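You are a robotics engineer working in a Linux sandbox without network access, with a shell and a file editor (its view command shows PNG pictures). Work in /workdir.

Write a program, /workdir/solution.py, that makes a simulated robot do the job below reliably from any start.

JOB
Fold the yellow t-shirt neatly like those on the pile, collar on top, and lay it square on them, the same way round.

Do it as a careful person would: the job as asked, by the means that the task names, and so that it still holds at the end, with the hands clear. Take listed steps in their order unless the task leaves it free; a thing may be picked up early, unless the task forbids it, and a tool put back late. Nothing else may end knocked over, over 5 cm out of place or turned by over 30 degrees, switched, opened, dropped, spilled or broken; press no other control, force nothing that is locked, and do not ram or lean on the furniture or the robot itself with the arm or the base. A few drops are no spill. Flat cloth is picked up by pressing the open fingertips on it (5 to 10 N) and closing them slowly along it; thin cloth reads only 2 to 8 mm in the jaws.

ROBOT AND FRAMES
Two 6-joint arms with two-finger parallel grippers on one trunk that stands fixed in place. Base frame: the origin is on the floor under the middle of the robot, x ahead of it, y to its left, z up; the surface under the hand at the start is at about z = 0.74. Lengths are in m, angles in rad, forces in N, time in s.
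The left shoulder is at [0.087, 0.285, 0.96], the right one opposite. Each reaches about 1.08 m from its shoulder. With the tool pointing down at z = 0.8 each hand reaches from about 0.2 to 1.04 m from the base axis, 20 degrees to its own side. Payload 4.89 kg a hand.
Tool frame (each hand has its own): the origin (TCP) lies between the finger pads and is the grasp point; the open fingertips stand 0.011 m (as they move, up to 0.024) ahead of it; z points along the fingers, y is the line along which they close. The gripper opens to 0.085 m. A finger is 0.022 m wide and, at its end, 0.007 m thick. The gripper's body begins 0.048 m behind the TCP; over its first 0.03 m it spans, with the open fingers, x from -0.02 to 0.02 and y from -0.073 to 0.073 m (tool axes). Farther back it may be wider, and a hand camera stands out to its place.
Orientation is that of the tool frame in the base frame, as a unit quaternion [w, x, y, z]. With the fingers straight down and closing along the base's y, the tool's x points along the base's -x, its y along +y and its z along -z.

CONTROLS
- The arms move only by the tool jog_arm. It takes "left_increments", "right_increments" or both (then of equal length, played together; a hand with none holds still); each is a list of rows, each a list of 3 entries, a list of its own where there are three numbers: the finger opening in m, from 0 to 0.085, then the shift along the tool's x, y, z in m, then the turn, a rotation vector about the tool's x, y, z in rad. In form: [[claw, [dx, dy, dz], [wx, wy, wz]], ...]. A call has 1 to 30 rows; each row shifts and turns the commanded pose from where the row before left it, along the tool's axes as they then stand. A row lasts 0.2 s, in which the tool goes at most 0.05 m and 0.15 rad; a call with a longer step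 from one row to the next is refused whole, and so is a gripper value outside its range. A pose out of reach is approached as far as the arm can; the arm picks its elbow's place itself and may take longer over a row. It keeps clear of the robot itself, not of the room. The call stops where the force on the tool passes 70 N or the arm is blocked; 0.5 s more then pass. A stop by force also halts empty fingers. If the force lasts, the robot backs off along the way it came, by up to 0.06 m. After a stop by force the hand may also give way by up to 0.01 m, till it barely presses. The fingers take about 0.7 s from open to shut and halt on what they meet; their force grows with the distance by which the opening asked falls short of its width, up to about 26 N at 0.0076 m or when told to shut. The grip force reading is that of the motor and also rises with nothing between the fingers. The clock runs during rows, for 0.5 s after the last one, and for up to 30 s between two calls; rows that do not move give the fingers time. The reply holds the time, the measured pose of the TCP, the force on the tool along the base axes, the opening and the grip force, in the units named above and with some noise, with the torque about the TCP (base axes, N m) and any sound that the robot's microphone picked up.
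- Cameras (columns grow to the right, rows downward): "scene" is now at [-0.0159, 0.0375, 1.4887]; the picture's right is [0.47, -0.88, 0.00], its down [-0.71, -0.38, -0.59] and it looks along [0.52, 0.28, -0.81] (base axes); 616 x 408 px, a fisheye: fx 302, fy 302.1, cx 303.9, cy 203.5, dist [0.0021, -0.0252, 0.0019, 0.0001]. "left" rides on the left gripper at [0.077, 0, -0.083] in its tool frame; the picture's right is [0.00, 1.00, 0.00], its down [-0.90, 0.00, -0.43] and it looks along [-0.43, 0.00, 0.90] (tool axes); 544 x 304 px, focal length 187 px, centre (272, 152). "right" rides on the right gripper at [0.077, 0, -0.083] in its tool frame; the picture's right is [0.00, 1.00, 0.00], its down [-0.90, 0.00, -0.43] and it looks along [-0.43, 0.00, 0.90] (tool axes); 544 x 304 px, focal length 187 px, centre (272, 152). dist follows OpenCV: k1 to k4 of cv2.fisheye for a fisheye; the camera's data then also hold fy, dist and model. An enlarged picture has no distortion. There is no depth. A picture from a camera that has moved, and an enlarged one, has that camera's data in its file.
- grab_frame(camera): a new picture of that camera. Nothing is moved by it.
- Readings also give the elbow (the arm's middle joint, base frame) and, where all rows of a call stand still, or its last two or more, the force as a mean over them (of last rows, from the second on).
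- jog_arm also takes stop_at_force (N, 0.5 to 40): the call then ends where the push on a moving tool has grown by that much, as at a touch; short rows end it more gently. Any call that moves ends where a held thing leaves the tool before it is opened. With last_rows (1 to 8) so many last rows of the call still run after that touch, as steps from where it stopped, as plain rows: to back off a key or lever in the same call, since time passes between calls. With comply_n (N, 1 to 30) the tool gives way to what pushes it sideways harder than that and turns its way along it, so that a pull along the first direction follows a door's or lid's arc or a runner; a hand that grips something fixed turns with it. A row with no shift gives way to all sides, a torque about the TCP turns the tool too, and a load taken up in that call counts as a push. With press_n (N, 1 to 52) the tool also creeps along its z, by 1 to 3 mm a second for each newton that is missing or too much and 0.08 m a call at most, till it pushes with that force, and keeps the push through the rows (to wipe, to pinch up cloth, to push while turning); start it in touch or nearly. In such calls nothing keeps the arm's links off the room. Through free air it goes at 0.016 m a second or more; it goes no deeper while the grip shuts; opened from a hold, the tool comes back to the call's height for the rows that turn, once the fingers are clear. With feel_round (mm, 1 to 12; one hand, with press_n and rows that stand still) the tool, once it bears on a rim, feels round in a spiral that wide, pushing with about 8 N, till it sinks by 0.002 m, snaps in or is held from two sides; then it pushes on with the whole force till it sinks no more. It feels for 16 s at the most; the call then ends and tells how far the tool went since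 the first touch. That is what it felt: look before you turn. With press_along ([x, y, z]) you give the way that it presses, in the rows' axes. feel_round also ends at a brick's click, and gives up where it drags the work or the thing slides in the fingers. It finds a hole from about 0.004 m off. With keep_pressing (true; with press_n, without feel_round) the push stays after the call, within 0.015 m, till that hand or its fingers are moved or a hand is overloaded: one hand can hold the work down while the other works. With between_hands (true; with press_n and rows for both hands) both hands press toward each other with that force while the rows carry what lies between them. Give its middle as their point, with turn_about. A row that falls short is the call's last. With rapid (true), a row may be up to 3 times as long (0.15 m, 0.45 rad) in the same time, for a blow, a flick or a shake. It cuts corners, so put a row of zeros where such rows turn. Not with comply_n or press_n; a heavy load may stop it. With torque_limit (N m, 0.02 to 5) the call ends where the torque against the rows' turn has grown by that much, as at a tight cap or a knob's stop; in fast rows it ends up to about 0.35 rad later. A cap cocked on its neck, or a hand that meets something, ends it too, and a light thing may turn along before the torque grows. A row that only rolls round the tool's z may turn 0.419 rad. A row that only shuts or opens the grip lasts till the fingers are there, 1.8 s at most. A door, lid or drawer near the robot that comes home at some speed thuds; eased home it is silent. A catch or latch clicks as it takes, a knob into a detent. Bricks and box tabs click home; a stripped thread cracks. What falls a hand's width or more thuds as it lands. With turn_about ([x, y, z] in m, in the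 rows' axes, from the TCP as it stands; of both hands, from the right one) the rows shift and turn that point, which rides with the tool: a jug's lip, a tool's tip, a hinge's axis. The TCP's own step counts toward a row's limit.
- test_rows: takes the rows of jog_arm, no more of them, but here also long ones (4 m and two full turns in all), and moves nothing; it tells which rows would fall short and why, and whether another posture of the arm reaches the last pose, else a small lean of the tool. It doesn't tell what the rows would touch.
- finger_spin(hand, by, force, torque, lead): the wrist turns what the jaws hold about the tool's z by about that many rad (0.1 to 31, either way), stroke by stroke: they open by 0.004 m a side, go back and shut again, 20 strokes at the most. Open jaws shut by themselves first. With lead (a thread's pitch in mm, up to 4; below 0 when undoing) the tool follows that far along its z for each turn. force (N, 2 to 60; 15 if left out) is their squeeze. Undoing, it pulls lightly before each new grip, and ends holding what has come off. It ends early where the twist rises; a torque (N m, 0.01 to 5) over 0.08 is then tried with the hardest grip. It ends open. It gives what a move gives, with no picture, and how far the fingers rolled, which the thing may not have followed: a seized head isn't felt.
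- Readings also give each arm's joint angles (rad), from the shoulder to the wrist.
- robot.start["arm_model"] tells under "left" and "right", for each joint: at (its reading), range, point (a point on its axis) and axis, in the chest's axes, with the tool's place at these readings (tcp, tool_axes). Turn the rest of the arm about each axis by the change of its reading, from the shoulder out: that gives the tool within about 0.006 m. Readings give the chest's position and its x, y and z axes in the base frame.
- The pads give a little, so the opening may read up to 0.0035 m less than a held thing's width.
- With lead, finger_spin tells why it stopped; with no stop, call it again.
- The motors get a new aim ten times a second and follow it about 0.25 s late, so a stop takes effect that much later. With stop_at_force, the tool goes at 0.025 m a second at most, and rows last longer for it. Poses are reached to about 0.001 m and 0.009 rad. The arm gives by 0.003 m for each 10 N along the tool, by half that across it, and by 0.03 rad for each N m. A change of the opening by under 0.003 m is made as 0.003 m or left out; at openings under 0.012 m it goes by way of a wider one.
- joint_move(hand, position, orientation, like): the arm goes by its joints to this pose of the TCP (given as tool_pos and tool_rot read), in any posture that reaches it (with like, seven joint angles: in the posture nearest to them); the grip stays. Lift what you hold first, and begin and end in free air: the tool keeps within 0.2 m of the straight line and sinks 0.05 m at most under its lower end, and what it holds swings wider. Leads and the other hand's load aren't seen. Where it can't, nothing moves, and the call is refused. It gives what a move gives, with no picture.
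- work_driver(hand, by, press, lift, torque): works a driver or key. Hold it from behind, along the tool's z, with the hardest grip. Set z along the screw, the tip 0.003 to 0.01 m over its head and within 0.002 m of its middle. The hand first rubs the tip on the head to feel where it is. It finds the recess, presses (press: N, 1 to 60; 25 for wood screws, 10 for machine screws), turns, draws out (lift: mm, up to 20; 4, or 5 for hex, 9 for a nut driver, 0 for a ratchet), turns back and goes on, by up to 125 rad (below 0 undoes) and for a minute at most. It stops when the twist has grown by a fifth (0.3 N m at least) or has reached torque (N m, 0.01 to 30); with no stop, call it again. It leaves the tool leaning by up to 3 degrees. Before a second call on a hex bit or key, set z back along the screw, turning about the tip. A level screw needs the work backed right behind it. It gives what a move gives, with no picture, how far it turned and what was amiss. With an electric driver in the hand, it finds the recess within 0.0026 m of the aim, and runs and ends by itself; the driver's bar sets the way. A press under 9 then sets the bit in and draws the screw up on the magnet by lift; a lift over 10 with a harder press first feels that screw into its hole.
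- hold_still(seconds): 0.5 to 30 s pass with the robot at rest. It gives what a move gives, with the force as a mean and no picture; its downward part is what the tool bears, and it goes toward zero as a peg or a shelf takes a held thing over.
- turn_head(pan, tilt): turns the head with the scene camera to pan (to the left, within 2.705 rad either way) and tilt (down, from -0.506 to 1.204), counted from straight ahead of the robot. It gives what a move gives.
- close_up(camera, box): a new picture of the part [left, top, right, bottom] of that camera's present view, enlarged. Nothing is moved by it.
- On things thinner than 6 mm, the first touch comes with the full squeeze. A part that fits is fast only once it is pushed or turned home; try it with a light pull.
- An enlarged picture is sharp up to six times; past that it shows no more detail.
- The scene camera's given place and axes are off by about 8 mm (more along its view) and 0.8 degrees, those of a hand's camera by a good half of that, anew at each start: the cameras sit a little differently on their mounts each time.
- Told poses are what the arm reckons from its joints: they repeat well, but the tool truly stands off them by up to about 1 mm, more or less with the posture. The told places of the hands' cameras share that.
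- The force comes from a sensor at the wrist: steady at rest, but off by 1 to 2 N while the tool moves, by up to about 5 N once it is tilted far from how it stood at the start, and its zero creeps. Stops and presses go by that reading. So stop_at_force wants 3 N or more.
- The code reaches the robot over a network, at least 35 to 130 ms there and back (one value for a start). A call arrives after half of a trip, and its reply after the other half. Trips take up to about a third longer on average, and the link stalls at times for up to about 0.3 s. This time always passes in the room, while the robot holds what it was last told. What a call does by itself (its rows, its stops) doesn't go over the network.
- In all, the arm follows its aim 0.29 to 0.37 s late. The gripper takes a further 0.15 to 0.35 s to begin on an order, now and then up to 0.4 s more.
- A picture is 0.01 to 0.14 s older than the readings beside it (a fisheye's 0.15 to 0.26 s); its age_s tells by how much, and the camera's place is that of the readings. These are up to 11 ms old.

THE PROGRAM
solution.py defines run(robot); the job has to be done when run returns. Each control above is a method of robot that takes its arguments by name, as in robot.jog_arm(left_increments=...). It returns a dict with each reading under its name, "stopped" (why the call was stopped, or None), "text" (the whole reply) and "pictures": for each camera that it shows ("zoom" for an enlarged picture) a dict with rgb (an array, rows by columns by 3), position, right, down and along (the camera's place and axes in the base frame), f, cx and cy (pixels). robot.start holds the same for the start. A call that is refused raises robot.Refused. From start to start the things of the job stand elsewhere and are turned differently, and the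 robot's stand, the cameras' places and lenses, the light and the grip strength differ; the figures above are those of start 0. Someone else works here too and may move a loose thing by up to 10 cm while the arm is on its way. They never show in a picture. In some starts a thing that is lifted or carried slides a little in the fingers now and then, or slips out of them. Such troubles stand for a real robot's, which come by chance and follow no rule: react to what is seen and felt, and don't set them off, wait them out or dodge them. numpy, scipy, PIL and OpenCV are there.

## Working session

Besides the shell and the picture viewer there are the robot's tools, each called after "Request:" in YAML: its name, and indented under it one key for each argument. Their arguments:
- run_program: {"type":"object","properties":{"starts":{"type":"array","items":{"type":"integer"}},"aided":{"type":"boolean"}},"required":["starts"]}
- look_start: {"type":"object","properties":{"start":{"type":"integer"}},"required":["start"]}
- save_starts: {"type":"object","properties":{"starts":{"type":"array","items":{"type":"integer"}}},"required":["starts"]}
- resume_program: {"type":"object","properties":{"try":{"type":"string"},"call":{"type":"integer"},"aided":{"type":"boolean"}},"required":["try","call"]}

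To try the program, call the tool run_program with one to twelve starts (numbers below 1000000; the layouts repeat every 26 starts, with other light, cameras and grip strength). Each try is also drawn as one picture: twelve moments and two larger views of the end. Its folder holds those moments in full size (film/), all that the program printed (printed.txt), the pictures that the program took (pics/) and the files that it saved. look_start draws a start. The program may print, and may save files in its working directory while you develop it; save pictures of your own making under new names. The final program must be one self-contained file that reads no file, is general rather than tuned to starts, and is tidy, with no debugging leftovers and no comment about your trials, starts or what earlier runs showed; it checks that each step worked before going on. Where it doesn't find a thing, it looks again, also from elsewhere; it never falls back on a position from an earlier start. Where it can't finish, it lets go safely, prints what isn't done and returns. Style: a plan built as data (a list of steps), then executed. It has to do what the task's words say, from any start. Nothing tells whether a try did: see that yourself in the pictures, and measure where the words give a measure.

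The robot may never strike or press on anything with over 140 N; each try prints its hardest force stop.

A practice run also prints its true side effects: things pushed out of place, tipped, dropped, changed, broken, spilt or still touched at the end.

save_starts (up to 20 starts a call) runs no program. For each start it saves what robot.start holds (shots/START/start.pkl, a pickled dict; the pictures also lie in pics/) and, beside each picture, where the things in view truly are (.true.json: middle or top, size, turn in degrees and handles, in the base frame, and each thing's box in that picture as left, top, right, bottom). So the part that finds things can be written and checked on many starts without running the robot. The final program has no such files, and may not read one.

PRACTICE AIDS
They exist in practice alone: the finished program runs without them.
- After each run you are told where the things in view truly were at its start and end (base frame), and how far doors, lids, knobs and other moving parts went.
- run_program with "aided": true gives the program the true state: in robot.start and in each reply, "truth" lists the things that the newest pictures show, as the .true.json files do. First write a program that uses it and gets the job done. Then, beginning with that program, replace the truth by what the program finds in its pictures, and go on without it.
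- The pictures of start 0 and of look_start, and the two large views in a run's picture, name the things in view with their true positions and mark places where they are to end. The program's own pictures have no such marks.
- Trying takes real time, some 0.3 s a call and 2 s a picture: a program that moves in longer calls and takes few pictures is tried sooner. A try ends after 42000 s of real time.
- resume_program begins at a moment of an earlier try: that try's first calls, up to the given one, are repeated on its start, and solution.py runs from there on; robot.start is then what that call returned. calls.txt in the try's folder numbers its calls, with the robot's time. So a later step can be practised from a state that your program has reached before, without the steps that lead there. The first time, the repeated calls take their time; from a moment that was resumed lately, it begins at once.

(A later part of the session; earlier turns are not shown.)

```bash
cd /workdir && ls -la . src dev && wc -l src/*.py dev/*.py && cat src/a_motion.py
```

```text
.:
total 36
drwxr-xr-x  8 agent agent 4096 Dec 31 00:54 .
drwxr-xr-x 22 root  root  4096 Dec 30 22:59 ..
drwxr-xr-x  3 agent agent 4096 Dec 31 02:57 dev
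drwxr-xr-x  2 agent agent 4096 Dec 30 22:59 pics
drwxr-xr-x 70 agent agent 4096 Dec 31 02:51 runs
drwxr-xr-x 28 agent agent 4096 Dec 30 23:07 shots
-rw-r--r--  1 agent agent 1651 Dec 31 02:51 solution.py
drwxr-xr-x  2 agent agent 4096 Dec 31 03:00 src
drwxr-xr-x  3 agent agent 4096 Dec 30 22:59 start0

dev:
total 19260
drwxr-xr-x 3 agent agent    4096 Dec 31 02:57 .
drwxr-xr-x 8 agent agent    4096 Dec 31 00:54 ..
drwxr-xr-x 2 agent agent    4096 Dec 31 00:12 __pycache__
-rw-r--r-- 1 agent agent    6971 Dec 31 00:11 base.py
-rw-r--r-- 1 agent agent     199 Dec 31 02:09 dry.py
-rw-r--r-- 1 agent agent    1385 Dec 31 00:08 geo.py
-rw-r--r-- 1 agent agent    1943 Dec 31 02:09 lib.py
-rw-r--r-- 1 agent agent     777 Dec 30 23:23 m.py
-rw-r--r-- 1 agent agent     408 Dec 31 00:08 o.py
-rw-r--r-- 1 agent agent 4232455 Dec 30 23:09 sheet.png
-rw-r--r-- 1 agent agent     605 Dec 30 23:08 sheet.py
-rw-r--r-- 1 agent agent 3482616 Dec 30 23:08 sheet0.png
-rw-r--r-- 1 agent agent 3411703 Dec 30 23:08 sheet1.png
-rw-r--r-- 1 agent agent 2963871 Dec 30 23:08 sheet2.png
-rw-r--r-- 1 agent agent     619 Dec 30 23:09 sheet2.py
-rw-r--r-- 1 agent agent     326 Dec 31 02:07 t1.py
-rw-r--r-- 1 agent agent     167 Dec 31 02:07 t2.py
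-rw-r--r-- 1 agent agent     757 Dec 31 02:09 t3.py
-rw-r--r-- 1 agent agent     646 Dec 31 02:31 t4.py
-rw-r--r-- 1 agent agent     581 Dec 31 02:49 t5.py
-rw-r--r-- 1 agent agent     926 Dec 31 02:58 t6.py
-rw-r--r-- 1 agent agent 1947351 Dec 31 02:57 v.png
-rw-r--r-- 1 agent agent 3581489 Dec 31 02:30 v1.png
-rw-r--r-- 1 agent agent    1022 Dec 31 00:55 vs.py
-rw-r--r-- 1 agent agent    3683 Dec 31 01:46 x.py
-rw-r--r-- 1 agent agent    3224 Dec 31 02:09 y.py
-rw-r--r-- 1 agent agent     812 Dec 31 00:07 zs.py

src:
total 72
drwxr-xr-x 2 agent agent  4096 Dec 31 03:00 .
drwxr-xr-x 8 agent agent  4096 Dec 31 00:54 ..
-rw-r--r-- 1 agent agent 12738 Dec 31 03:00 a_motion.py
-rw-r--r-- 1 agent agent  6447 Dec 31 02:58 b_vision.py
-rw-r--r-- 1 agent agent 10382 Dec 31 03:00 c_shirt.py
-rw-r--r-- 1 agent agent  7484 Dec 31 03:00 d_tracks.py
-rw-r--r-- 1 agent agent 16394 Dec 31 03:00 e_job.py
  286 src/a_motion.py
  124 src/b_vision.py
  193 src/c_shirt.py
  134 src/d_tracks.py
  334 src/e_job.py
  130 dev/base.py
    2 dev/dry.py
   30 dev/geo.py
   33 dev/lib.py
   17 dev/m.py
    7 dev/o.py
   13 dev/sheet.py
   17 dev/sheet2.py
    8 dev/t1.py
    4 dev/t2.py
   13 dev/t3.py
   13 dev/t4.py
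    7 dev/t5.py
   13 dev/t6.py
   17 dev/vs.py
   70 dev/x.py
   64 dev/y.py
   15 dev/zs.py
 1544 total
import itertools
from collections import namedtuple

import cv2
import numpy as np
from scipy.ndimage import gaussian_filter, gaussian_filter1d, maximum_filter, maximum_filter1d
from scipy.spatial.transform import Rotation

TABLE_Z = 0.74
UP = np.array([0.0, 0.0, 1.0])
SIDE = {"left": 1, "right": -1}


class Trouble(Exception):
    """A step did not work."""


class Missed(Trouble):
    """The fingers got no hold, so the shirt lies as it did."""


def unit(v):
    return np.asarray(v, float) / max(np.linalg.norm(v), 1e-9)


def bearing(v):
    return np.arctan2(v[1], v[0])


def along(angle):
    return np.array([np.cos(angle), np.sin(angle)])


def left_of(v):
    return np.array([-v[1], v[0]])


def wrap(angle):
    return (angle + np.pi) % (2 * np.pi) - np.pi


class Frame:
    """A place on the table with a direction; u runs along it and v to its left."""

    def __init__(self, origin, direction):
        self.origin, self.u = np.asarray(origin, float), unit(direction)
        self.v = left_of(self.u)

    def place(self, u, v=0.0):
        return self.origin + np.multiply.outer(u, self.u) + np.multiply.outer(v, self.v)

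    def measure(self, places):
        return (places - self.origin) @ self.u, (places - self.origin) @ self.v


# ---------------------------------------------------------------- the arms
# A pose is [x, y, z, yaw, lean x, lean y, opening]: the place of the fingertips, the turn
# about the vertical, and the horizontal vector (rad) toward which the fingers lean.

FINGERTIP = 0.024
UPPER_ARM, FOREARM, WRIST_OFFSET, WRIST_LINK, HAND_LENGTH = 0.425, 0.392, 0.134, 0.1, 0.266
STRETCH, FOLD = 0.805, 0.17
ROLL_LIMIT = 2.95
FINGERS_DOWN = np.diag([-1.0, 1.0, -1.0])


def pose(xy, height, yaw, lean=(0, 0), opening=0.0):
    """Fingertips at xy and this high over the table."""
    return np.array([xy[0], xy[1], TABLE_Z + height, yaw, lean[0], lean[1], opening])


def jaw_yaw(closing):
    """The yaw at which the fingers close along this direction."""
    return bearing(closing) - np.pi / 2


def swing(lean):
    return Rotation.from_rotvec([lean[1], -lean[0], 0]).as_matrix()


def tool_axes(p):
    c, s = np.cos(p[3]), np.sin(p[3])
    return swing(p[4:6]) @ np.array([[c, -s, 0], [s, c, 0], [0, 0, 1]]) @ FINGERS_DOWN


def arm_base(hand):
    return np.array([0.06, 0.42 * SIDE[hand], 0.96])


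class Posture:
    """How an arm stands, elbow up, when its hand is at a pose."""

    def __init__(self, hand, p):
        self.hand, self.p, self.axes = hand, p, tool_axes(p)
        fingers = self.axes[:, 2]
        self.wrist = p[:3] - HAND_LENGTH * fingers
        d = self.wrist - arm_base(hand)
        out = np.sqrt(max(d[0] ** 2 + d[1] ** 2 - WRIST_OFFSET ** 2, 1e-6))
        self.heading = bearing(d) + SIDE[hand] * np.arctan2(WRIST_OFFSET, out)
        self.ahead = np.append(along(self.heading), 0)
        self.across = np.append(left_of(self.ahead), 0)
        self.link = unit(np.cross(fingers, self.across))
        self.span = np.array([out, d[2]]) - WRIST_LINK * np.array([self.link @ self.ahead, self.link[2]])
        self.stretch = np.hypot(*self.span)
        self.strain = max(0, self.stretch - STRETCH, FOLD - self.stretch)
        back = -self.axes[:, 0]
        roll = np.arctan2(np.cross(back, self.link) @ fingers, self.link @ back)
        self.roll = p[3] - self.heading + wrap(roll - p[3] + self.heading)

    def spheres(self):
        """The arm as rows of centre and radius; the last two rows are the fingers."""
        inward = -SIDE[self.hand] * self.across
        d = np.clip(self.stretch, 0.05, UPPER_ARM + FOREARM - 1e-4)
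        rise = bearing(self.span) + np.arccos((UPPER_ARM ** 2 + d ** 2 - FOREARM ** 2) / (2 * UPPER_ARM * d))
        base = arm_base(self.hand)
        elbow = base + UPPER_ARM * (np.cos(rise) * self.ahead + np.sin(rise) * UP)
        knuckle = self.wrist - WRIST_LINK * self.link
        x, y, z = self.axes.T
        tip, half = self.p[:3], 0.036 + 0.2 * self.p[6]
        links = [(base + 0.138 * inward, elbow + 0.138 * inward, 0.055, 8),
                 (elbow + 0.02 * inward, elbow + 0.15 * inward, 0.057, 4),
                 (elbow, knuckle - 0.127 * inward, 0.04, 10),
                 (knuckle - 0.147 * inward, knuckle, 0.042, 5),
                 (knuckle, self.wrist + 0.01 * self.link, 0.042, 4),
                 (self.wrist - 0.02 * z, tip - 0.125 * z, 0.042, 6),
                 (tip - 0.12 * z + 0.06 * x, tip - 0.115 * z + 0.085 * x, 0.03, 2),
                 (tip - 0.14 * z - 0.04 * x, tip - 0.12 * z - 0.04 * x, 0.02, 2),
                 (tip - 0.08 * z - half * y, tip - 0.08 * z + half * y, 0.02, 4),
                 (tip - 0.02 * z - self.p[6] / 2 * y, tip - 0.02 * z + self.p[6] / 2 * y, 0.013, 2)]
        return np.vstack([np.column_stack([np.linspace(a, b, n), np.full(n, r)]) for a, b, r, n in links])


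def within_reach(hand, p):
    """The pose with the least added lean that lets the arm reach it, its fingertips not below the table."""
    outward = unit(p[:2] - arm_base(hand)[:2]) * (-1 if Posture(hand, p).stretch < FOLD else 1)
    best, least = p, np.inf
    for extra in np.arange(0, 1.25, 0.04):
        q = p.copy()
        q[4:6] += extra * outward
        strain = Posture(hand, q).strain
        if strain < least:
            best, least = q, strain
        if strain == 0:
            break
    best[2] = max(best[2], TABLE_Z + 0.001 + abs(tool_axes(best)[2, :2]) @ [0.011, 0.014])
    return best


def gap_between(a, b):
    return (np.linalg.norm(a[:, None, :3] - b[None, :, :3], axis=2) - a[:, None, 3] - b[None, :, 3]).min()


def fill_in(start, tracks, step):
    """Poses at even, short steps through the tracks (hand: poses), the hands keeping time."""
    rows = {hand: [start[hand]] for hand in tracks}
    for targets in zip(*tracks.values()):
        count = 1
        for hand, q in zip(tracks, targets):
            p = rows[hand][-1]
            turn = Rotation.from_matrix(tool_axes(p).T @ tool_axes(q)).magnitude()
            turn = max(turn, abs(q[3] - p[3]))
            count = max(count, (np.linalg.norm(q[:3] - p[:3]) + FINGERTIP * turn) / step, turn / 0.125)
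        for hand, q in zip(tracks, targets):
            between = np.linspace(rows[hand][-1], q, int(np.ceil(count)) + 1)[1:]
            between[:, 6] = q[6]
            rows[hand].extend(between)
    return {hand: poses[1:] for hand, poses in rows.items()}


class Arms:
    """Moves the hands through poses, clear of each other and of the room."""

    def __init__(self, robot):
        self.robot = robot
        self.wall = None
        self.at = {}
        self.take_readings(robot.start)
        for hand in SIDE:
            self.at[hand][6] = min(self.width[hand], 0.085) if self.width[hand] > 0.015 else 0.0

    def take_readings(self, reply):
        self.reply = reply
        self.width = {hand: reply[hand + "_grip_width"] for hand in SIDE}
        for hand in SIDE:
            w, x, y, z = reply[hand + "_tool_rot"]
            axes = Rotation.from_quat([x, y, z, w]).as_matrix()
            lean = unit(axes[:2, 2]) * np.arccos(np.clip(-axes[2, 2], -1, 1))
            yaw = bearing(-(swing(lean).T @ axes)[:, 0])
            opening = self.at[hand][6] if hand in self.at else 0.0
            p = np.r_[reply[hand + "_tool_pos"] + FINGERTIP * axes[:, 2], yaw, lean, opening]
            p[3] -= 2 * np.pi * np.round(Posture(hand, p).roll / (2 * np.pi))
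            self.at[hand] = p

    def move(self, tracks, step=0.045):
        """Play the tracks (hand: poses); raise Trouble where the robot stops short."""
        tracks = {hand: [within_reach(hand, p) for p in poses] for hand, poses in tracks.items()}
        rows = fill_in(self.at, tracks, step)
        steps = {hand: self.increments(self.at[hand], poses) for hand, poses in rows.items()}
        for first in range(0, len(next(iter(rows.values()))), 30):
            part = {hand: poses[first:first + 30] for hand, poses in rows.items()}
            reply = self.robot.jog_arm(**{hand + "_increments": steps[hand][first:first + 30] for hand in part})
            for hand, poses in part.items():
                self.at[hand][6] = poses[-1][6]
            self.take_readings(reply)
            if reply["stopped"]:
                raise Trouble(f"the move was stopped: {reply['stopped']}")
            for hand, poses in part.items():
                if np.linalg.norm(self.at[hand][:3] - poses[-1][:3]) > 0.015:
                    raise Trouble(f"the {hand} hand fell short")
                if abs(reply[hand + "_wrist_force"][2]) > 3:
                    self.at[hand] = poses[-1].copy()  # in touch the arm gives, but its aim stays

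    @staticmethod
    def increments(start, poses):
        rows = []
        for p, q in zip([start] + poses, poses):
            a, b = tool_axes(p), tool_axes(q)
            shift = a.T @ (q[:3] - FINGERTIP * b[:, 2] - p[:3] + FINGERTIP * a[:, 2])
            rows.append([float(q[6]), shift.tolist(), Rotation.from_matrix(a.T @ b).as_rotvec().tolist()])
        return rows

    def fault(self, poses):
        """How far (m, roughly) these poses of both hands are from being safe and reachable."""
        postures = [Posture(hand, p) for hand, p in poses.items()]
        bodies = [posture.spheres() for posture in postures]
        total = max(0, 0.03 - gap_between(*bodies))
        for posture, body in zip(postures, bodies):
            total += posture.strain + 0.1 * max(0, abs(posture.roll) - ROLL_LIMIT)
            total += max(0, TABLE_Z + 0.003 - (body[:-2, 2] - body[:-2, 3]).min())
            if self.wall is not None:
                point, normal = self.wall
                total += max(0, ((body[12:, :2] - point) @ normal + body[12:, 3]).max())
        return total

    def rest_pose(self, hand):
        return pose([0.36, 0.31 * SIDE[hand]], 0.26, 0.0, opening=self.at[hand][6])

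    def assign(self, tracks, hands=None):
        """Choose for each track the hand and the way round that suit it best."""
        choices = []
        for chosen in [hands] if hands else itertools.permutations(SIDE, len(tracks)):
            variants = []
            for hand, track in zip(chosen, tracks):
                reached = np.array([within_reach(hand, p) for p in track])
                rolls = [Posture(hand, p).roll for p in reached]
                turns = (max(rolls) + min(rolls)) / 2 / np.pi
                variants.append([reached - np.eye(7)[3] * np.pi * k for k in (np.floor(turns), np.floor(turns) + 1)])
            for option in itertools.product(*variants):
                option = dict(zip(chosen, option))
                resting = {hand: self.rest_pose(hand) for hand in SIDE}
                fault = max(self.fault({**resting, **dict(zip(option, poses))}) for poses in zip(*option.values()))
                effort = sum(np.linalg.norm(poses[:, 4:6], axis=1).mean()
                             + 0.1 * abs(Posture(hand, poses[0]).roll)
                             + np.linalg.norm(poses[:, :2] - arm_base(hand)[:2], axis=1).mean()
                             for hand, poses in option.items())
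                choices.append((100 * fault + effort, fault, option))
        _, fault, option = min(choices, key=lambda choice: choice[0])
        return option, fault

    def travel(self, goals, staying=()):
        """Go through free air to the goals; a hand without one goes to rest, unless it is staying."""
        rest = {hand: self.rest_pose(hand) for hand in SIDE if hand not in staying}
        goals = {hand: within_reach(hand, p) for hand, p in {**rest, **goals}.items()}
        singly = [[{hand: goals[hand]} for hand in order] for order in itertools.permutations(goals)]
        routes = [[goals]] + singly
        routes += [[{hand: rest[hand]}] + route for hand in rest for route in routes]
        routes += [[{hand: rest[hand]} for hand in order] + route
                   for order in itertools.permutations(rest) for route in [[goals]] + singly]
        best, least = None, np.inf
        for route in routes:
            now, fault = dict(self.at), 0
            for leg in route:
                rows = fill_in(now, {hand: [p] for hand, p in leg.items()}, 0.045)
                for poses in zip(*rows.values()):
                    now.update(zip(rows, poses))
                    fault = max(fault, self.fault(now))
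            if fault < least - 0.002:
                best, least = route, fault
            if least < 0.004:
                break
        if least > 0.025:
            raise Trouble("no clear way for the arms")
        for leg in best:
            leg = {hand: [p] for hand, p in leg.items() if np.abs(p - self.at[hand]).max() > 0.012}
            if leg:
                self.move(leg)
```

```bash
cd /workdir && cat src/b_vision.py
```

```text
# ---------------------------------------------------------------- pictures

SPACING = 0.002


def project(picture, points):
    """Column and row at which a picture shows these points."""
    x, y, z = (np.dot(points - picture["position"], picture[axis]) for axis in ("right", "down", "along"))
    if picture.get("model") == "fisheye":
        radius = np.hypot(x, y) + 1e-9
        angle = np.minimum(np.arctan2(radius, z), 1.5)
        scale = angle * np.polyval([*picture["dist"][::-1], 1], angle ** 2) / radius
    else:
        scale = 1 / np.maximum(z, 1e-3)
    return picture["cx"] + picture["f"] * scale * x, picture["cy"] + picture.get("fy", picture["f"]) * scale * y


def grown(mask, cells):
    """The mask grown by so many cells, or shrunk by a negative number."""
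    if cells < 0:
        return ~grown(~mask, -cells)
    return cv2.distanceTransform((~mask).astype(np.uint8), cv2.DIST_L2, cv2.DIST_MASK_PRECISE) <= cells


def border(mask):
    """The outer border of the mask's largest patch, anticlockwise, as columns and rows."""
    contours, _ = cv2.findContours(mask.astype(np.uint8), cv2.RETR_EXTERNAL, cv2.CHAIN_APPROX_NONE)
    if not contours:
        return np.zeros((0, 2), np.int32)
    return max(contours, key=cv2.contourArea)[::-1, 0]


def largest_patch(mask, convex=False):
    """The mask's largest patch with its holes filled."""
    patch, cells = np.zeros(mask.shape, np.uint8), border(mask)
    if len(cells):
        cv2.fillPoly(patch, [cv2.convexHull(cells.copy()) if convex else cells.copy()], 1)
    return patch > 0


class Map:
    """Pictures redrawn as one view from straight above; columns run along x and rows along y."""

    def __init__(self, pictures, centre, half, height=0.004, cell=0.0015):
        self.pictures, self.cell, self.corner = pictures, cell, np.asarray(centre, float) - half
        ticks = np.arange(0, 2 * half, cell)
        self.xy = self.corner + np.dstack(np.meshgrid(ticks, ticks))
        points = np.dstack([self.xy, np.full(self.xy.shape[:2], TABLE_Z + height)])
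        total, weights = np.zeros(points.shape, np.float32), np.zeros(points.shape[:2], np.float32)
        for picture in pictures:
            column, row = (a.astype(np.float32) for a in project(picture, points))
            rows, columns = picture["rgb"].shape[:2]
            margin = np.minimum(np.minimum(column, columns - 1 - column), np.minimum(row, rows - 1 - row))
            weight = (np.maximum(margin, 0) / 100) ** 4
            total += weight[..., None] * cv2.remap(picture["rgb"], column, row, cv2.INTER_CUBIC)
            weights += weight
        self.seen = weights > 0
        self.rgb = total / np.maximum(weights, 1e-20)[..., None]
        red, green, blue = np.moveaxis(cv2.GaussianBlur(self.rgb, (0, 0), 0.7), 2, 0)
        self.yellow = (green - blue > 0.28 * green + 2) & (green > 0.62 * red)
        self.red = (red > 1.5 * green + 5) & (red > 1.4 * blue)
        self.blue = (blue > 1.06 * red) & (blue > 50)
        self.pale = ~self.yellow & (blue < 1.04 * red) & (blue > 0.8 * red) & (red > 90)

    def at(self, layer, xy):
        """What a layer holds at these places; beyond the map, what it holds at its rim."""
        cells = np.round((np.asarray(xy) - self.corner) / self.cell).astype(int).clip(0, len(layer) - 1)
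        return layer[cells[..., 1], cells[..., 0]]

    def grown(self, mask, distance):
        return grown(mask, distance / self.cell)

    def area(self, mask):
        return mask.sum() * self.cell ** 2

    def seams(self, cloth):
        """Thin dark lines on the cloth, from 0 (none) to 1 (plain)."""
        shade = np.log(np.maximum(self.rgb[..., 0] + self.rgb[..., 1], 0) + 5)
        xx, yy, xy = (gaussian_filter(shade, 0.0016 / self.cell, order) for order in ((0, 2), (2, 0), (1, 1)))
        valley = (xx + yy) / 2 + np.hypot((xx - yy) / 2, xy)
        inner = self.grown(cloth, -0.004)
        grain = np.median(abs(xx - yy)[inner]) if inner.any() else 1.0
        return maximum_filter(np.clip((valley / grain - 2.5) / 2.5, 0, 1) * inner, 3)

    def outline(self, mask):
        """The border of a patch as evenly spaced places, anticlockwise."""
        places = gaussian_filter1d(self.corner + self.cell * border(mask), 1.0, axis=0, mode="wrap")
        places = np.vstack([places, places[:1]])
        run = np.r_[0, np.cumsum(np.linalg.norm(np.diff(places, axis=0), axis=1))]
        return np.column_stack([np.interp(np.arange(0, run[-1], SPACING), run, c) for c in places.T])


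class Room:
    """The table top, the heap and the pile, from a wide view."""

    def __init__(self, pictures):
        self.map = view = Map(pictures, [0.8, 0.0], 1.2, height=0.0, cell=0.005)
        top = largest_patch(view.grown(view.grown(view.blue & (view.xy[..., 0] > 0.15), -0.02), 0.02))
        self.table = largest_patch(view.grown(view.grown(top, 0.25), -0.25)) & largest_patch(top, convex=True)
        inside = view.grown(self.table, -0.015)
        shirt, pile = (largest_patch(view.grown(view.grown(mask & inside, -0.01), 0.01))
                       for mask in (view.yellow, view.red))
        self.shirt, self.pile = (self.place_of(mask, least) for mask, least in ((shirt, 0.006), (pile, 0.02)))

    def place_of(self, mask, least_area, height=0.04):
        if self.map.area(mask) < least_area:
            return None
        eye = np.array(self.map.pictures[0]["position"])
        return eye[:2] + (self.map.xy[mask].mean(0) - eye[:2]) * (1 - height / (eye[2] - TABLE_Z))

    def clearance(self, places):
        """How far each place is from the table's edge and from the pile."""
        edge = cv2.distanceTransform(self.table.astype(np.uint8), cv2.DIST_L2, 5) * self.map.cell
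        edge -= cv2.distanceTransform((~self.table).astype(np.uint8), cv2.DIST_L2, 5) * self.map.cell
        return np.minimum(self.map.at(edge, places), np.linalg.norm(places - self.pile, axis=-1) - 0.19)

    def work_place(self):
        """Where the middle of the hem should lie, with the shirt spread away from the robot."""
        spread = np.array([[x, side * y] for x, y in ((0, 0.16), (0.3, 0.23), (0.45, 0.2)) for side in (1, -1)])
        places = np.dstack(np.meshgrid(np.arange(0.36, 0.7, 0.01), np.arange(-0.3, 0.3, 0.01))).reshape(-1, 2)
        shortfall = np.maximum(0.035 - self.clearance(places[:, None] + spread).min(1), 0)
        return places[np.argmin(20 * shortfall + places[:, 0] + 0.3 * abs(places[:, 1]))]
```

```bash
cd /workdir && cat src/c_shirt.py
```

```text
# ---------------------------------------------------------------- the shirt and the pile

LENGTH, HALF_WIDTH = 0.43, 0.157
# The top edge from a neck point to the sleeve's end: run along it, drop, distance from the middle.
TOP_EDGE = np.array([[0.0, 0.0, 0.052], [0.105, 0.045, 0.147], [0.22, 0.115, 0.237]])


def neckline(view, seams, frame, half_width, depths):
    """How plainly the two arcs of a front neckline show below the frame's origin, from 0 to 1."""
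    sweep = np.linspace(-0.9, 0.9, 41)
    best = 0.0
    for depth, skew, power in itertools.product(depths, np.linspace(-0.012, 0.012, 7), (2, 2.6)):
        sag = 1 - abs(sweep) ** power
        arcs = [frame.place(-(depth + rib) * sag, (half_width + 0.8 * rib) * sweep + skew * sag) for rib in (0, 0.015)]
        best = max(best, view.at(seams, np.vstack(arcs)).mean())
    return best


def straight_line(x, y):
    """Slope and offset of the line that most of these points follow."""
    first, second = np.triu_indices(len(x), max(len(x) // 4, 1))
    slope = np.median((y[second] - y[first]) / (x[second] - x[first]))
    return slope, np.median(y - slope * x)


class Collar:
    """A hollow of the outline between two corners, and how much it looks like the collar."""

    def __init__(self, shirt, right, left):
        view, outline = shirt.view, shirt.outline
        self.ends = {1: left, -1: right}
        chord = outline[left] - outline[right]
        width = np.linalg.norm(chord)
        self.frame = Frame((outline[left] + outline[right]) / 2, -left_of(chord))
        steps = (left - right) % len(outline)
        middle = (right + np.arange(steps // 6, steps - steps // 6)) % len(outline)
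        rib = max(view.at(shirt.seams, outline[middle] - depth * shirt.normals[middle]).mean()
                  for depth in np.arange(0.009, 0.0175, 0.001))
        self.likeness = rib - 20 * max(0, abs(width - 0.102) - 0.008)
        u, v = self.frame.measure(view.xy)
        chest = view.pale & view.grown(shirt.mask, 0.01) & (abs(u + 0.135) < 0.05) & (abs(v) < 0.05)
        self.face_up = (view.area(view.grown(chest, -0.004)) > 0.0003
                        or neckline(view, shirt.seams, self.frame, width / 2, np.arange(0.04, 0.075, 0.003)) > 0.46)


class Shirt:
    """The shirt as one view from above shows it."""

    def __init__(self, view, mask):
        self.view, self.mask, self.area = view, mask, view.area(mask)
        self.cells = view.xy[mask]
        self.middle = self.cells.mean(0)
        self.seams = view.seams(mask & view.yellow)
        self.outline = view.outline(mask)
        tangents = np.roll(self.outline, -5, 0) - np.roll(self.outline, 5, 0)
        self.normals = -left_of(tangents.T).T / np.maximum(np.linalg.norm(tangents, axis=1), 1e-9)[:, None]

    def flaps(self):
        """What sticks out of the shirt, as tip and outward direction, the largest first."""
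        view = self.view
        bulk = view.grown(view.grown(self.mask, -0.04), 0.04)
        if not bulk.any():
            bulk = view.grown(self.mask, -0.015)
        reach = cv2.distanceTransform((~bulk).astype(np.uint8), cv2.DIST_L2, 5) * view.cell
        count, labels = cv2.connectedComponents((self.mask & (reach > 0.003)).astype(np.uint8))
        found = []
        for label in range(1, count):
            flap = labels == label
            tip = view.xy[flap & (reach > reach[flap].max() - 0.003)].mean(0)
            near = self.cells[np.linalg.norm(self.cells - tip, axis=1) < 0.05]
            found.append((reach[flap].sum(), tip, unit(tip - near.mean(0))))
        return [(tip, outward) for _, tip, outward in sorted(found, key=lambda flap: -flap[0])]

    def hollows(self):
        """Pairs of outline indices: two corners, a collar's width apart, with a hollow between them."""
        outline, count = self.outline, len(self.outline)
        before, after = outline - np.roll(outline, 5, 0), np.roll(outline, -5, 0) - outline
        bend = wrap(bearing(after.T) - bearing(before.T))
        corners = np.flatnonzero((bend > 0.3) & (bend == maximum_filter1d(bend, 9, mode="wrap")))
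        for first, second in itertools.permutations(corners, 2):
            steps, chord = (second - first) % count, outline[second] - outline[first]
            width = np.linalg.norm(chord)
            if 0.08 < width < 0.125 and steps * SPACING < 1.5 * width:
                depth = (outline[(first + np.arange(steps)) % count] - outline[first]) @ left_of(chord / width)
                if depth.min() > -0.002 and 0.004 < depth.max() < 0.04:
                    yield first, second

    def collar(self):
        """The collar, if it lies free at the outline."""
        best = max((Collar(self, *ends) for ends in self.hollows()), key=lambda c: c.likeness, default=None)
        return best if best and best.likeness > 0.75 else None

    def edge_pinch(self, index, inset):
        """The place a little inside the outline at this index, and the outward direction there."""
        index %= len(self.outline)
        return self.outline[index] - inset * self.normals[index], self.normals[index]

    def extent(self, frame, side, stations, band=0.005):
        """How far the cloth reaches to one side of the frame's axis at each station along it."""
        u, v = frame.measure(self.cells)
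        return np.array([np.max(side * v[abs(u - station) < band], initial=-1.0) for station in stations])

    def side_edge(self, frame, side, stations):
        """The straight line that one side mostly follows, as slope and offset in the frame."""
        return straight_line(stations, side * self.extent(frame, side, stations))


class Spread:
    """How nearly the shirt lies like a flat one, seen from its collar."""

    def __init__(self, shirt, collar):
        u, v = collar.frame.measure(shirt.outline)
        corners = [shirt.outline[np.argmax(side * v - u)] for side in (1, -1)]
        hem, across = np.mean(corners, 0), corners[0] - corners[1]
        self.frame = frame = Frame(hem, collar.frame.origin - hem)
        self.length = np.linalg.norm(collar.frame.origin - hem)
        self.hem_width = np.linalg.norm(across)
        self.skew = abs(unit(across) @ frame.u)
        self.tilt = abs(collar.frame.v @ frame.u)
        self.body = {side: shirt.extent(frame, side, np.arange(0.03, 0.24, 0.01)).min() for side in (1, -1)}
        self.sleeve = {side: shirt.extent(frame, side, np.arange(0.26, 0.39, 0.01)).max() for side in (1, -1)}
        ends = Frame(hem, frame.v)
        self.shoulder = {side: self.length - shirt.extent(ends, -1, [0.105 * side])[0] for side in (1, -1)}
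        u, v = frame.measure(shirt.view.xy)
        panel = (abs(v) < 0.085) & (u > 0.04) & (u < self.length - 0.05)
        self.creases = np.mean(shirt.seams[panel] > 0.9) if panel.any() else 1.0
        self.hanging_free = self.length > 0.39 and self.hem_width > 0.2 and self.skew < 0.3 and shirt.area > 0.09

    def flaw(self):
        """The worst departure from lying flat; up to 1 is good enough to fold."""
        return max(abs(self.length - LENGTH) / 0.022,
                   (2 * HALF_WIDTH - self.hem_width) / 0.035, self.skew / 0.1, self.tilt / 0.15,
                   (HALF_WIDTH - min(self.body.values())) / 0.025, max(self.shoulder.values()) / 0.045,
                   self.creases / 0.04)


class Pack:
    """The folded shirt as a rectangle; its frame lies in its middle and points about along the direction."""

    def __init__(self, shirt, direction):
        self.shirt = shirt
        hull = cv2.convexHull(shirt.outline.astype(np.float32))[:, 0]
        frame = Frame(hull.mean(0), direction)
        for _ in range(2):
            u = frame.measure(hull)[0]
            stations = np.linspace(u.min() + 0.03, u.max() - 0.03, 15)
            (slope, left), (other_slope, right) = (shirt.side_edge(frame, side, stations) for side in (1, -1))
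            frame = Frame(frame.place((u.min() + u.max()) / 2, (left + right) / 2),
                          frame.u + (slope + other_slope) / 2 * frame.v)
        u, v = frame.measure(hull)
        self.frame, self.length, self.width = frame, np.ptp(u), left - right
        self.sticking_out = abs(v).max() - self.width / 2
        self.fill = cv2.contourArea(hull) / (self.length * np.ptp(v))

    def flaw(self, pile):
        """The worst departure from a shirt of the pile; up to 1 is neat."""
        return max(abs(self.length - pile.length) / 0.025, abs(self.width - pile.width) / 0.025,
                   self.sticking_out / 0.018, (1 - self.fill) / 0.18)


class Pile:
    """The folded shirt on top of the pile; its frame points from its middle to its collar."""

    def __init__(self, pictures, near, top=None):
        self.top = top or self.height_by_parallax(pictures, near)
        view = Map(pictures[-1:], near, 0.3, self.top - 0.008)
        mask = self.patch(view, near)
        if view.area(mask) < 0.025 or (mask & view.grown(~view.seen, 0.005)).any():
            raise Trouble("the pile is not in full view")
        centre, sides, angle = cv2.minAreaRect(view.outline(mask).astype(np.float32))
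        self.width, self.length = sorted(sides)
        axis = along(np.radians(angle + 90 * (sides[1] > sides[0])))
        seams = view.seams(mask)
        self.scores = [max(neckline(view, seams, Frame(centre + (self.length / 2 - setback) * way, way), half_width,
                                    np.arange(0.03, 0.07, 0.003))
                           for setback in (0, 0.008) for half_width in (0.04, 0.045, 0.05)) for way in (axis, -axis)]
        self.frame = Frame(centre, axis if self.scores[0] > self.scores[1] else -axis)
        self.view, self.mask = view, mask

    @staticmethod
    def patch(view, near):
        red = view.red & view.grown(view.grown(view.blue, 0.16), -0.16) & (np.linalg.norm(view.xy - near, axis=2) < 0.27)
        return largest_patch(view.grown(view.grown(red, -0.006), 0.006))

    def height_by_parallax(self, pictures, near):
        """The height at which the pictures agree best about where the pile is."""
        heights, misfits = np.arange(0.01, 0.12, 0.004), []
        for height in heights:
            first, second = (self.patch(Map([picture], near, 0.3, height, 0.003), near) for picture in pictures)
            misfits.append((first ^ second).sum() / max((first | second).sum(), 1))
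        return heights[np.argmin(misfits)] + 0.008
```

```bash
cd /workdir && cat src/d_tracks.py
```

```text
# ---------------------------------------------------------------- ways of handling cloth
# A track is one hand's list of poses: it hovers, takes hold, carries, lets go and rises.

BITE = 0.026


def view_pose(hand, spot, height=0.0, distance=0.35):
    """The most upright pose from which the hand's camera has this spot in the middle of its free view."""
    outward = unit(spot - arm_base(hand)[:2])
    poses = [pose(spot - distance * np.sin(lean) * outward, height + distance * np.cos(lean), 0, lean * outward, 0.085)
             for lean in np.arange(0, 1.2, 0.05)]
    return min(poses, key=lambda p: Posture(hand, p).strain)


def pinch(place, yaw, opening, lean=(0, 0), floor=0.0):
    """Set the open fingertips on the cloth and close them along it."""
    down = [pose(place, floor + height, yaw, lean, opening) for height in (0.13, 0.02, 0.001)]
    return down + [pose(place, floor + 0.001, yaw, lean)]


def release(place, height, yaw, onward, lean=(0, 0), opening=0.025):
    """Set the cloth down, open, and wipe its pinched edge flat on the way out."""
    return [pose(place, height, yaw, lean), pose(place, height, yaw, lean, opening),
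            pose(place + onward, height + 0.015, yaw, lean, opening), pose(place + onward, 0.13, yaw, lean, opening)]


def drag_out(tip, outward, floor, line, turn, height):
    """Let the shirt hang from one tip, turned by so much, then draw it out along the line."""
    grip, yaw = tip - 0.01 * outward, jaw_yaw(left_of(outward))
    turned = yaw + turn
    return [pinch(grip, yaw, 0.04, floor=floor)
            + [pose(grip - 0.03 * outward, 0.24, yaw), pose((grip + line.origin) / 2, 0.4, yaw + turn / 2),
               pose(line.origin, height, turned), pose(line.origin, 0.42, turned),
               pose(line.place(0.15), 0.26, turned), pose(line.place(0.41), 0.04, turned)]
            + release(line.place(0.44), 0.012, turned, 0.02 * line.u, opening=0.04)]


def lay_out(shirt, collar, runs, target, spread):
    """Let the shirt hang from its top edge, held so far from each neck point, and draw it out face down."""
    flip = -1 if collar.face_up else 1
    turn = wrap(bearing(target.u) - bearing(flip * collar.frame.u))
    tracks = []
    for side, run in runs.items():
        inset = 0.008 if run < 0.03 else 0.012
        grip, outward = shirt.edge_pinch(collar.ends[side] + side * round(run / SPACING), inset)
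        toe = wrap(bearing(outward) - bearing(collar.frame.u))
        if run < 0.03:
            toe = 0.2 * side
        yaw = jaw_yaw(collar.frame.u) + toe
        drop, half_span = (np.interp(run, TOP_EDGE[:, 0], TOP_EDGE[:, k]) for k in (1, 2))
        half_span, length = half_span - 0.3 * inset, LENGTH - drop - inset
        end_yaw = yaw + turn - toe + flip * side * (0.2 if run < 0.03 else 0.4)
        track = pinch(grip, yaw, 0.03, -spread * side * collar.frame.v)
        start = collar.frame.measure(grip)
        for part, height in ((0, 0.1), (0.35, 0.27), (0.7, 0.38), (1, 0.46)):
            between = Frame((1 - part) * collar.frame.origin + part * target.origin,
                            along(bearing(collar.frame.u) + part * turn))
            place = between.place((1 - part) * start[0], (1 - part) * start[1] + part * side * half_span)
            track.append(pose(place, height - part * drop, yaw + part * (end_yaw - yaw), -spread * side * between.v))
        v, lean = flip * side * half_span, -spread * flip * side * target.v
        track += [pose(target.place(u, v), height, end_yaw, lean)
                  for u, height in ((0, length + 0.01), (0.12, length - 0.1), (length - 0.05, 0.05))]
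        tracks.append(track + release(target.place(length, v), 0.012, end_yaw, 0.025 * target.u, lean))
    return tracks


def fold_over(edge, inward, depth):
    """Carry an edge in an arch over a fold line that lies so deep inside it."""
    grip, yaw, reach = edge + 0.012 * inward, jaw_yaw(inward), depth - 0.012
    arch = [pose(grip + reach * (1 - np.cos(angle)) * inward, 0.003 + 0.0045 * angle + 0.7 * reach * np.sin(angle), yaw)
            for angle in np.pi * np.array([0.2, 0.4, 0.6, 0.8])]
    return pinch(grip, yaw, 0.03) + arch + release(grip + 2 * reach * inward, 0.017, yaw, 0.025 * inward)


def fold_hem_up(strip, travel, spread):
    """Both hands carry the hem of the strip so far toward the collar."""
    tracks, yaw = [], jaw_yaw(strip.u)
    for side in (1, -1):
        path, lean = Frame(strip.place(0.018, 0.058 * side), strip.u), -spread * side * strip.v
        arch = [(0.02, 0.05, 0), (0.375 * travel, 0.425 * travel, 0), (0.575 * travel, 0.45 * travel, 0),
                (travel - 0.04, 0.085, 0.1)]
        tracks.append(pinch(path.origin, yaw, 0.042, lean)
                      + [pose(path.place(u), height, yaw, lean - back * strip.u) for u, height, back in arch]
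                      + release(path.place(travel), 0.03, yaw, 0.03 * strip.u, lean - 0.2 * strip.u))
    return tracks


def scoop(edge, floor=0.0):
    """Slide one finger under the fold at the frame's origin and close on all layers."""
    lean, opening, yaw = 0.9, 0.05, jaw_yaw(edge.u)
    height = floor + (opening / 2 + 0.007) * np.sin(lean)
    way_in = [(-0.05, 0.1), (-0.05, 0), (-0.025, 0), (0, 0)]
    return ([pose(edge.place(BITE + u), height + rise, yaw, lean * edge.u, opening) for u, rise in way_in]
            + [pose(edge.place(BITE), height, yaw, lean * edge.u)])


def pointing(hand, place, height, yaw, heading, lean):
    """The reachable pose that comes nearest to leaning so far toward the heading, with level fingertips."""
    choices = sorted(itertools.product(np.arange(-1.2, 1.21, 0.05), lean + np.arange(-1.3, 1.4, 0.05)),
                     key=lambda choice: 2.5 * abs(choice[0]) + abs(choice[1] - lean))
    for swerve, tilt in choices:
        p = pose(place, height, yaw + swerve, tilt * along(heading + swerve))
        if -0.4 < tilt < 1.3 - 0.25 * (height < 0.1) and Posture(hand, p).strain == 0:
            return p
    return None


def turn_onto_pile(hand, edge, floor, goal, top, turn):
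    """Lift the folded shirt by its fold, turn it about, and draw it out face up, its fold at the goal."""
    yaw, heading = jaw_yaw(edge.u), bearing(goal.u)
    descent = [(0.28, 0.235, 0), (0.22, 0.203, 0.1), (0.14, 0.138, 0.45), (0.066, 0.068, 0.8), (BITE, 0.02, 0.9)]

    def held(u, height, lean):
        return pointing(hand, goal.place(u), top + height, yaw + turn, heading, lean)

    farthest = next((u for u in np.arange(0.28, 0.05, -0.01) if held(u, 0.22, 0) is not None), None)
    if farthest is None:
        return None
    short = max(0.23 - farthest, 0)
    way = [(min(u - short, farthest), height, lean) for u, height, lean in descent]
    if short:  # laid down short of the goal, it is pushed past it and drawn back smooth
        way += [(u, 0.02, 0.9) for u in np.arange(BITE - short + 0.015, BITE + 0.035, 0.015)] + [(BITE, 0.02, 0.9)]
    way += [(BITE, 0.02, 0.9), (BITE - 0.05, 0.023, 0.9), (BITE - 0.05, 0.13, 0.5)]
    laying = [held(*point) for point in way]
    if any(p is None for p in laying):
        return None
    for p in laying[-3:]:
        p[6] = 0.035
    lifted = edge.place(BITE + 0.14)
    lifting = [pose(edge.place(BITE + u), floor + height, yaw, lean * edge.u)
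               for u, height, lean in ((0.02, 0.1, 0.7), (0.08, 0.19, 0.3), (0.14, 0.25, 0))]
    return [scoop(edge, floor) + lifting + [pose((lifted + laying[0][:2]) / 2, top + 0.25, yaw + turn / 2)] + laying]
```

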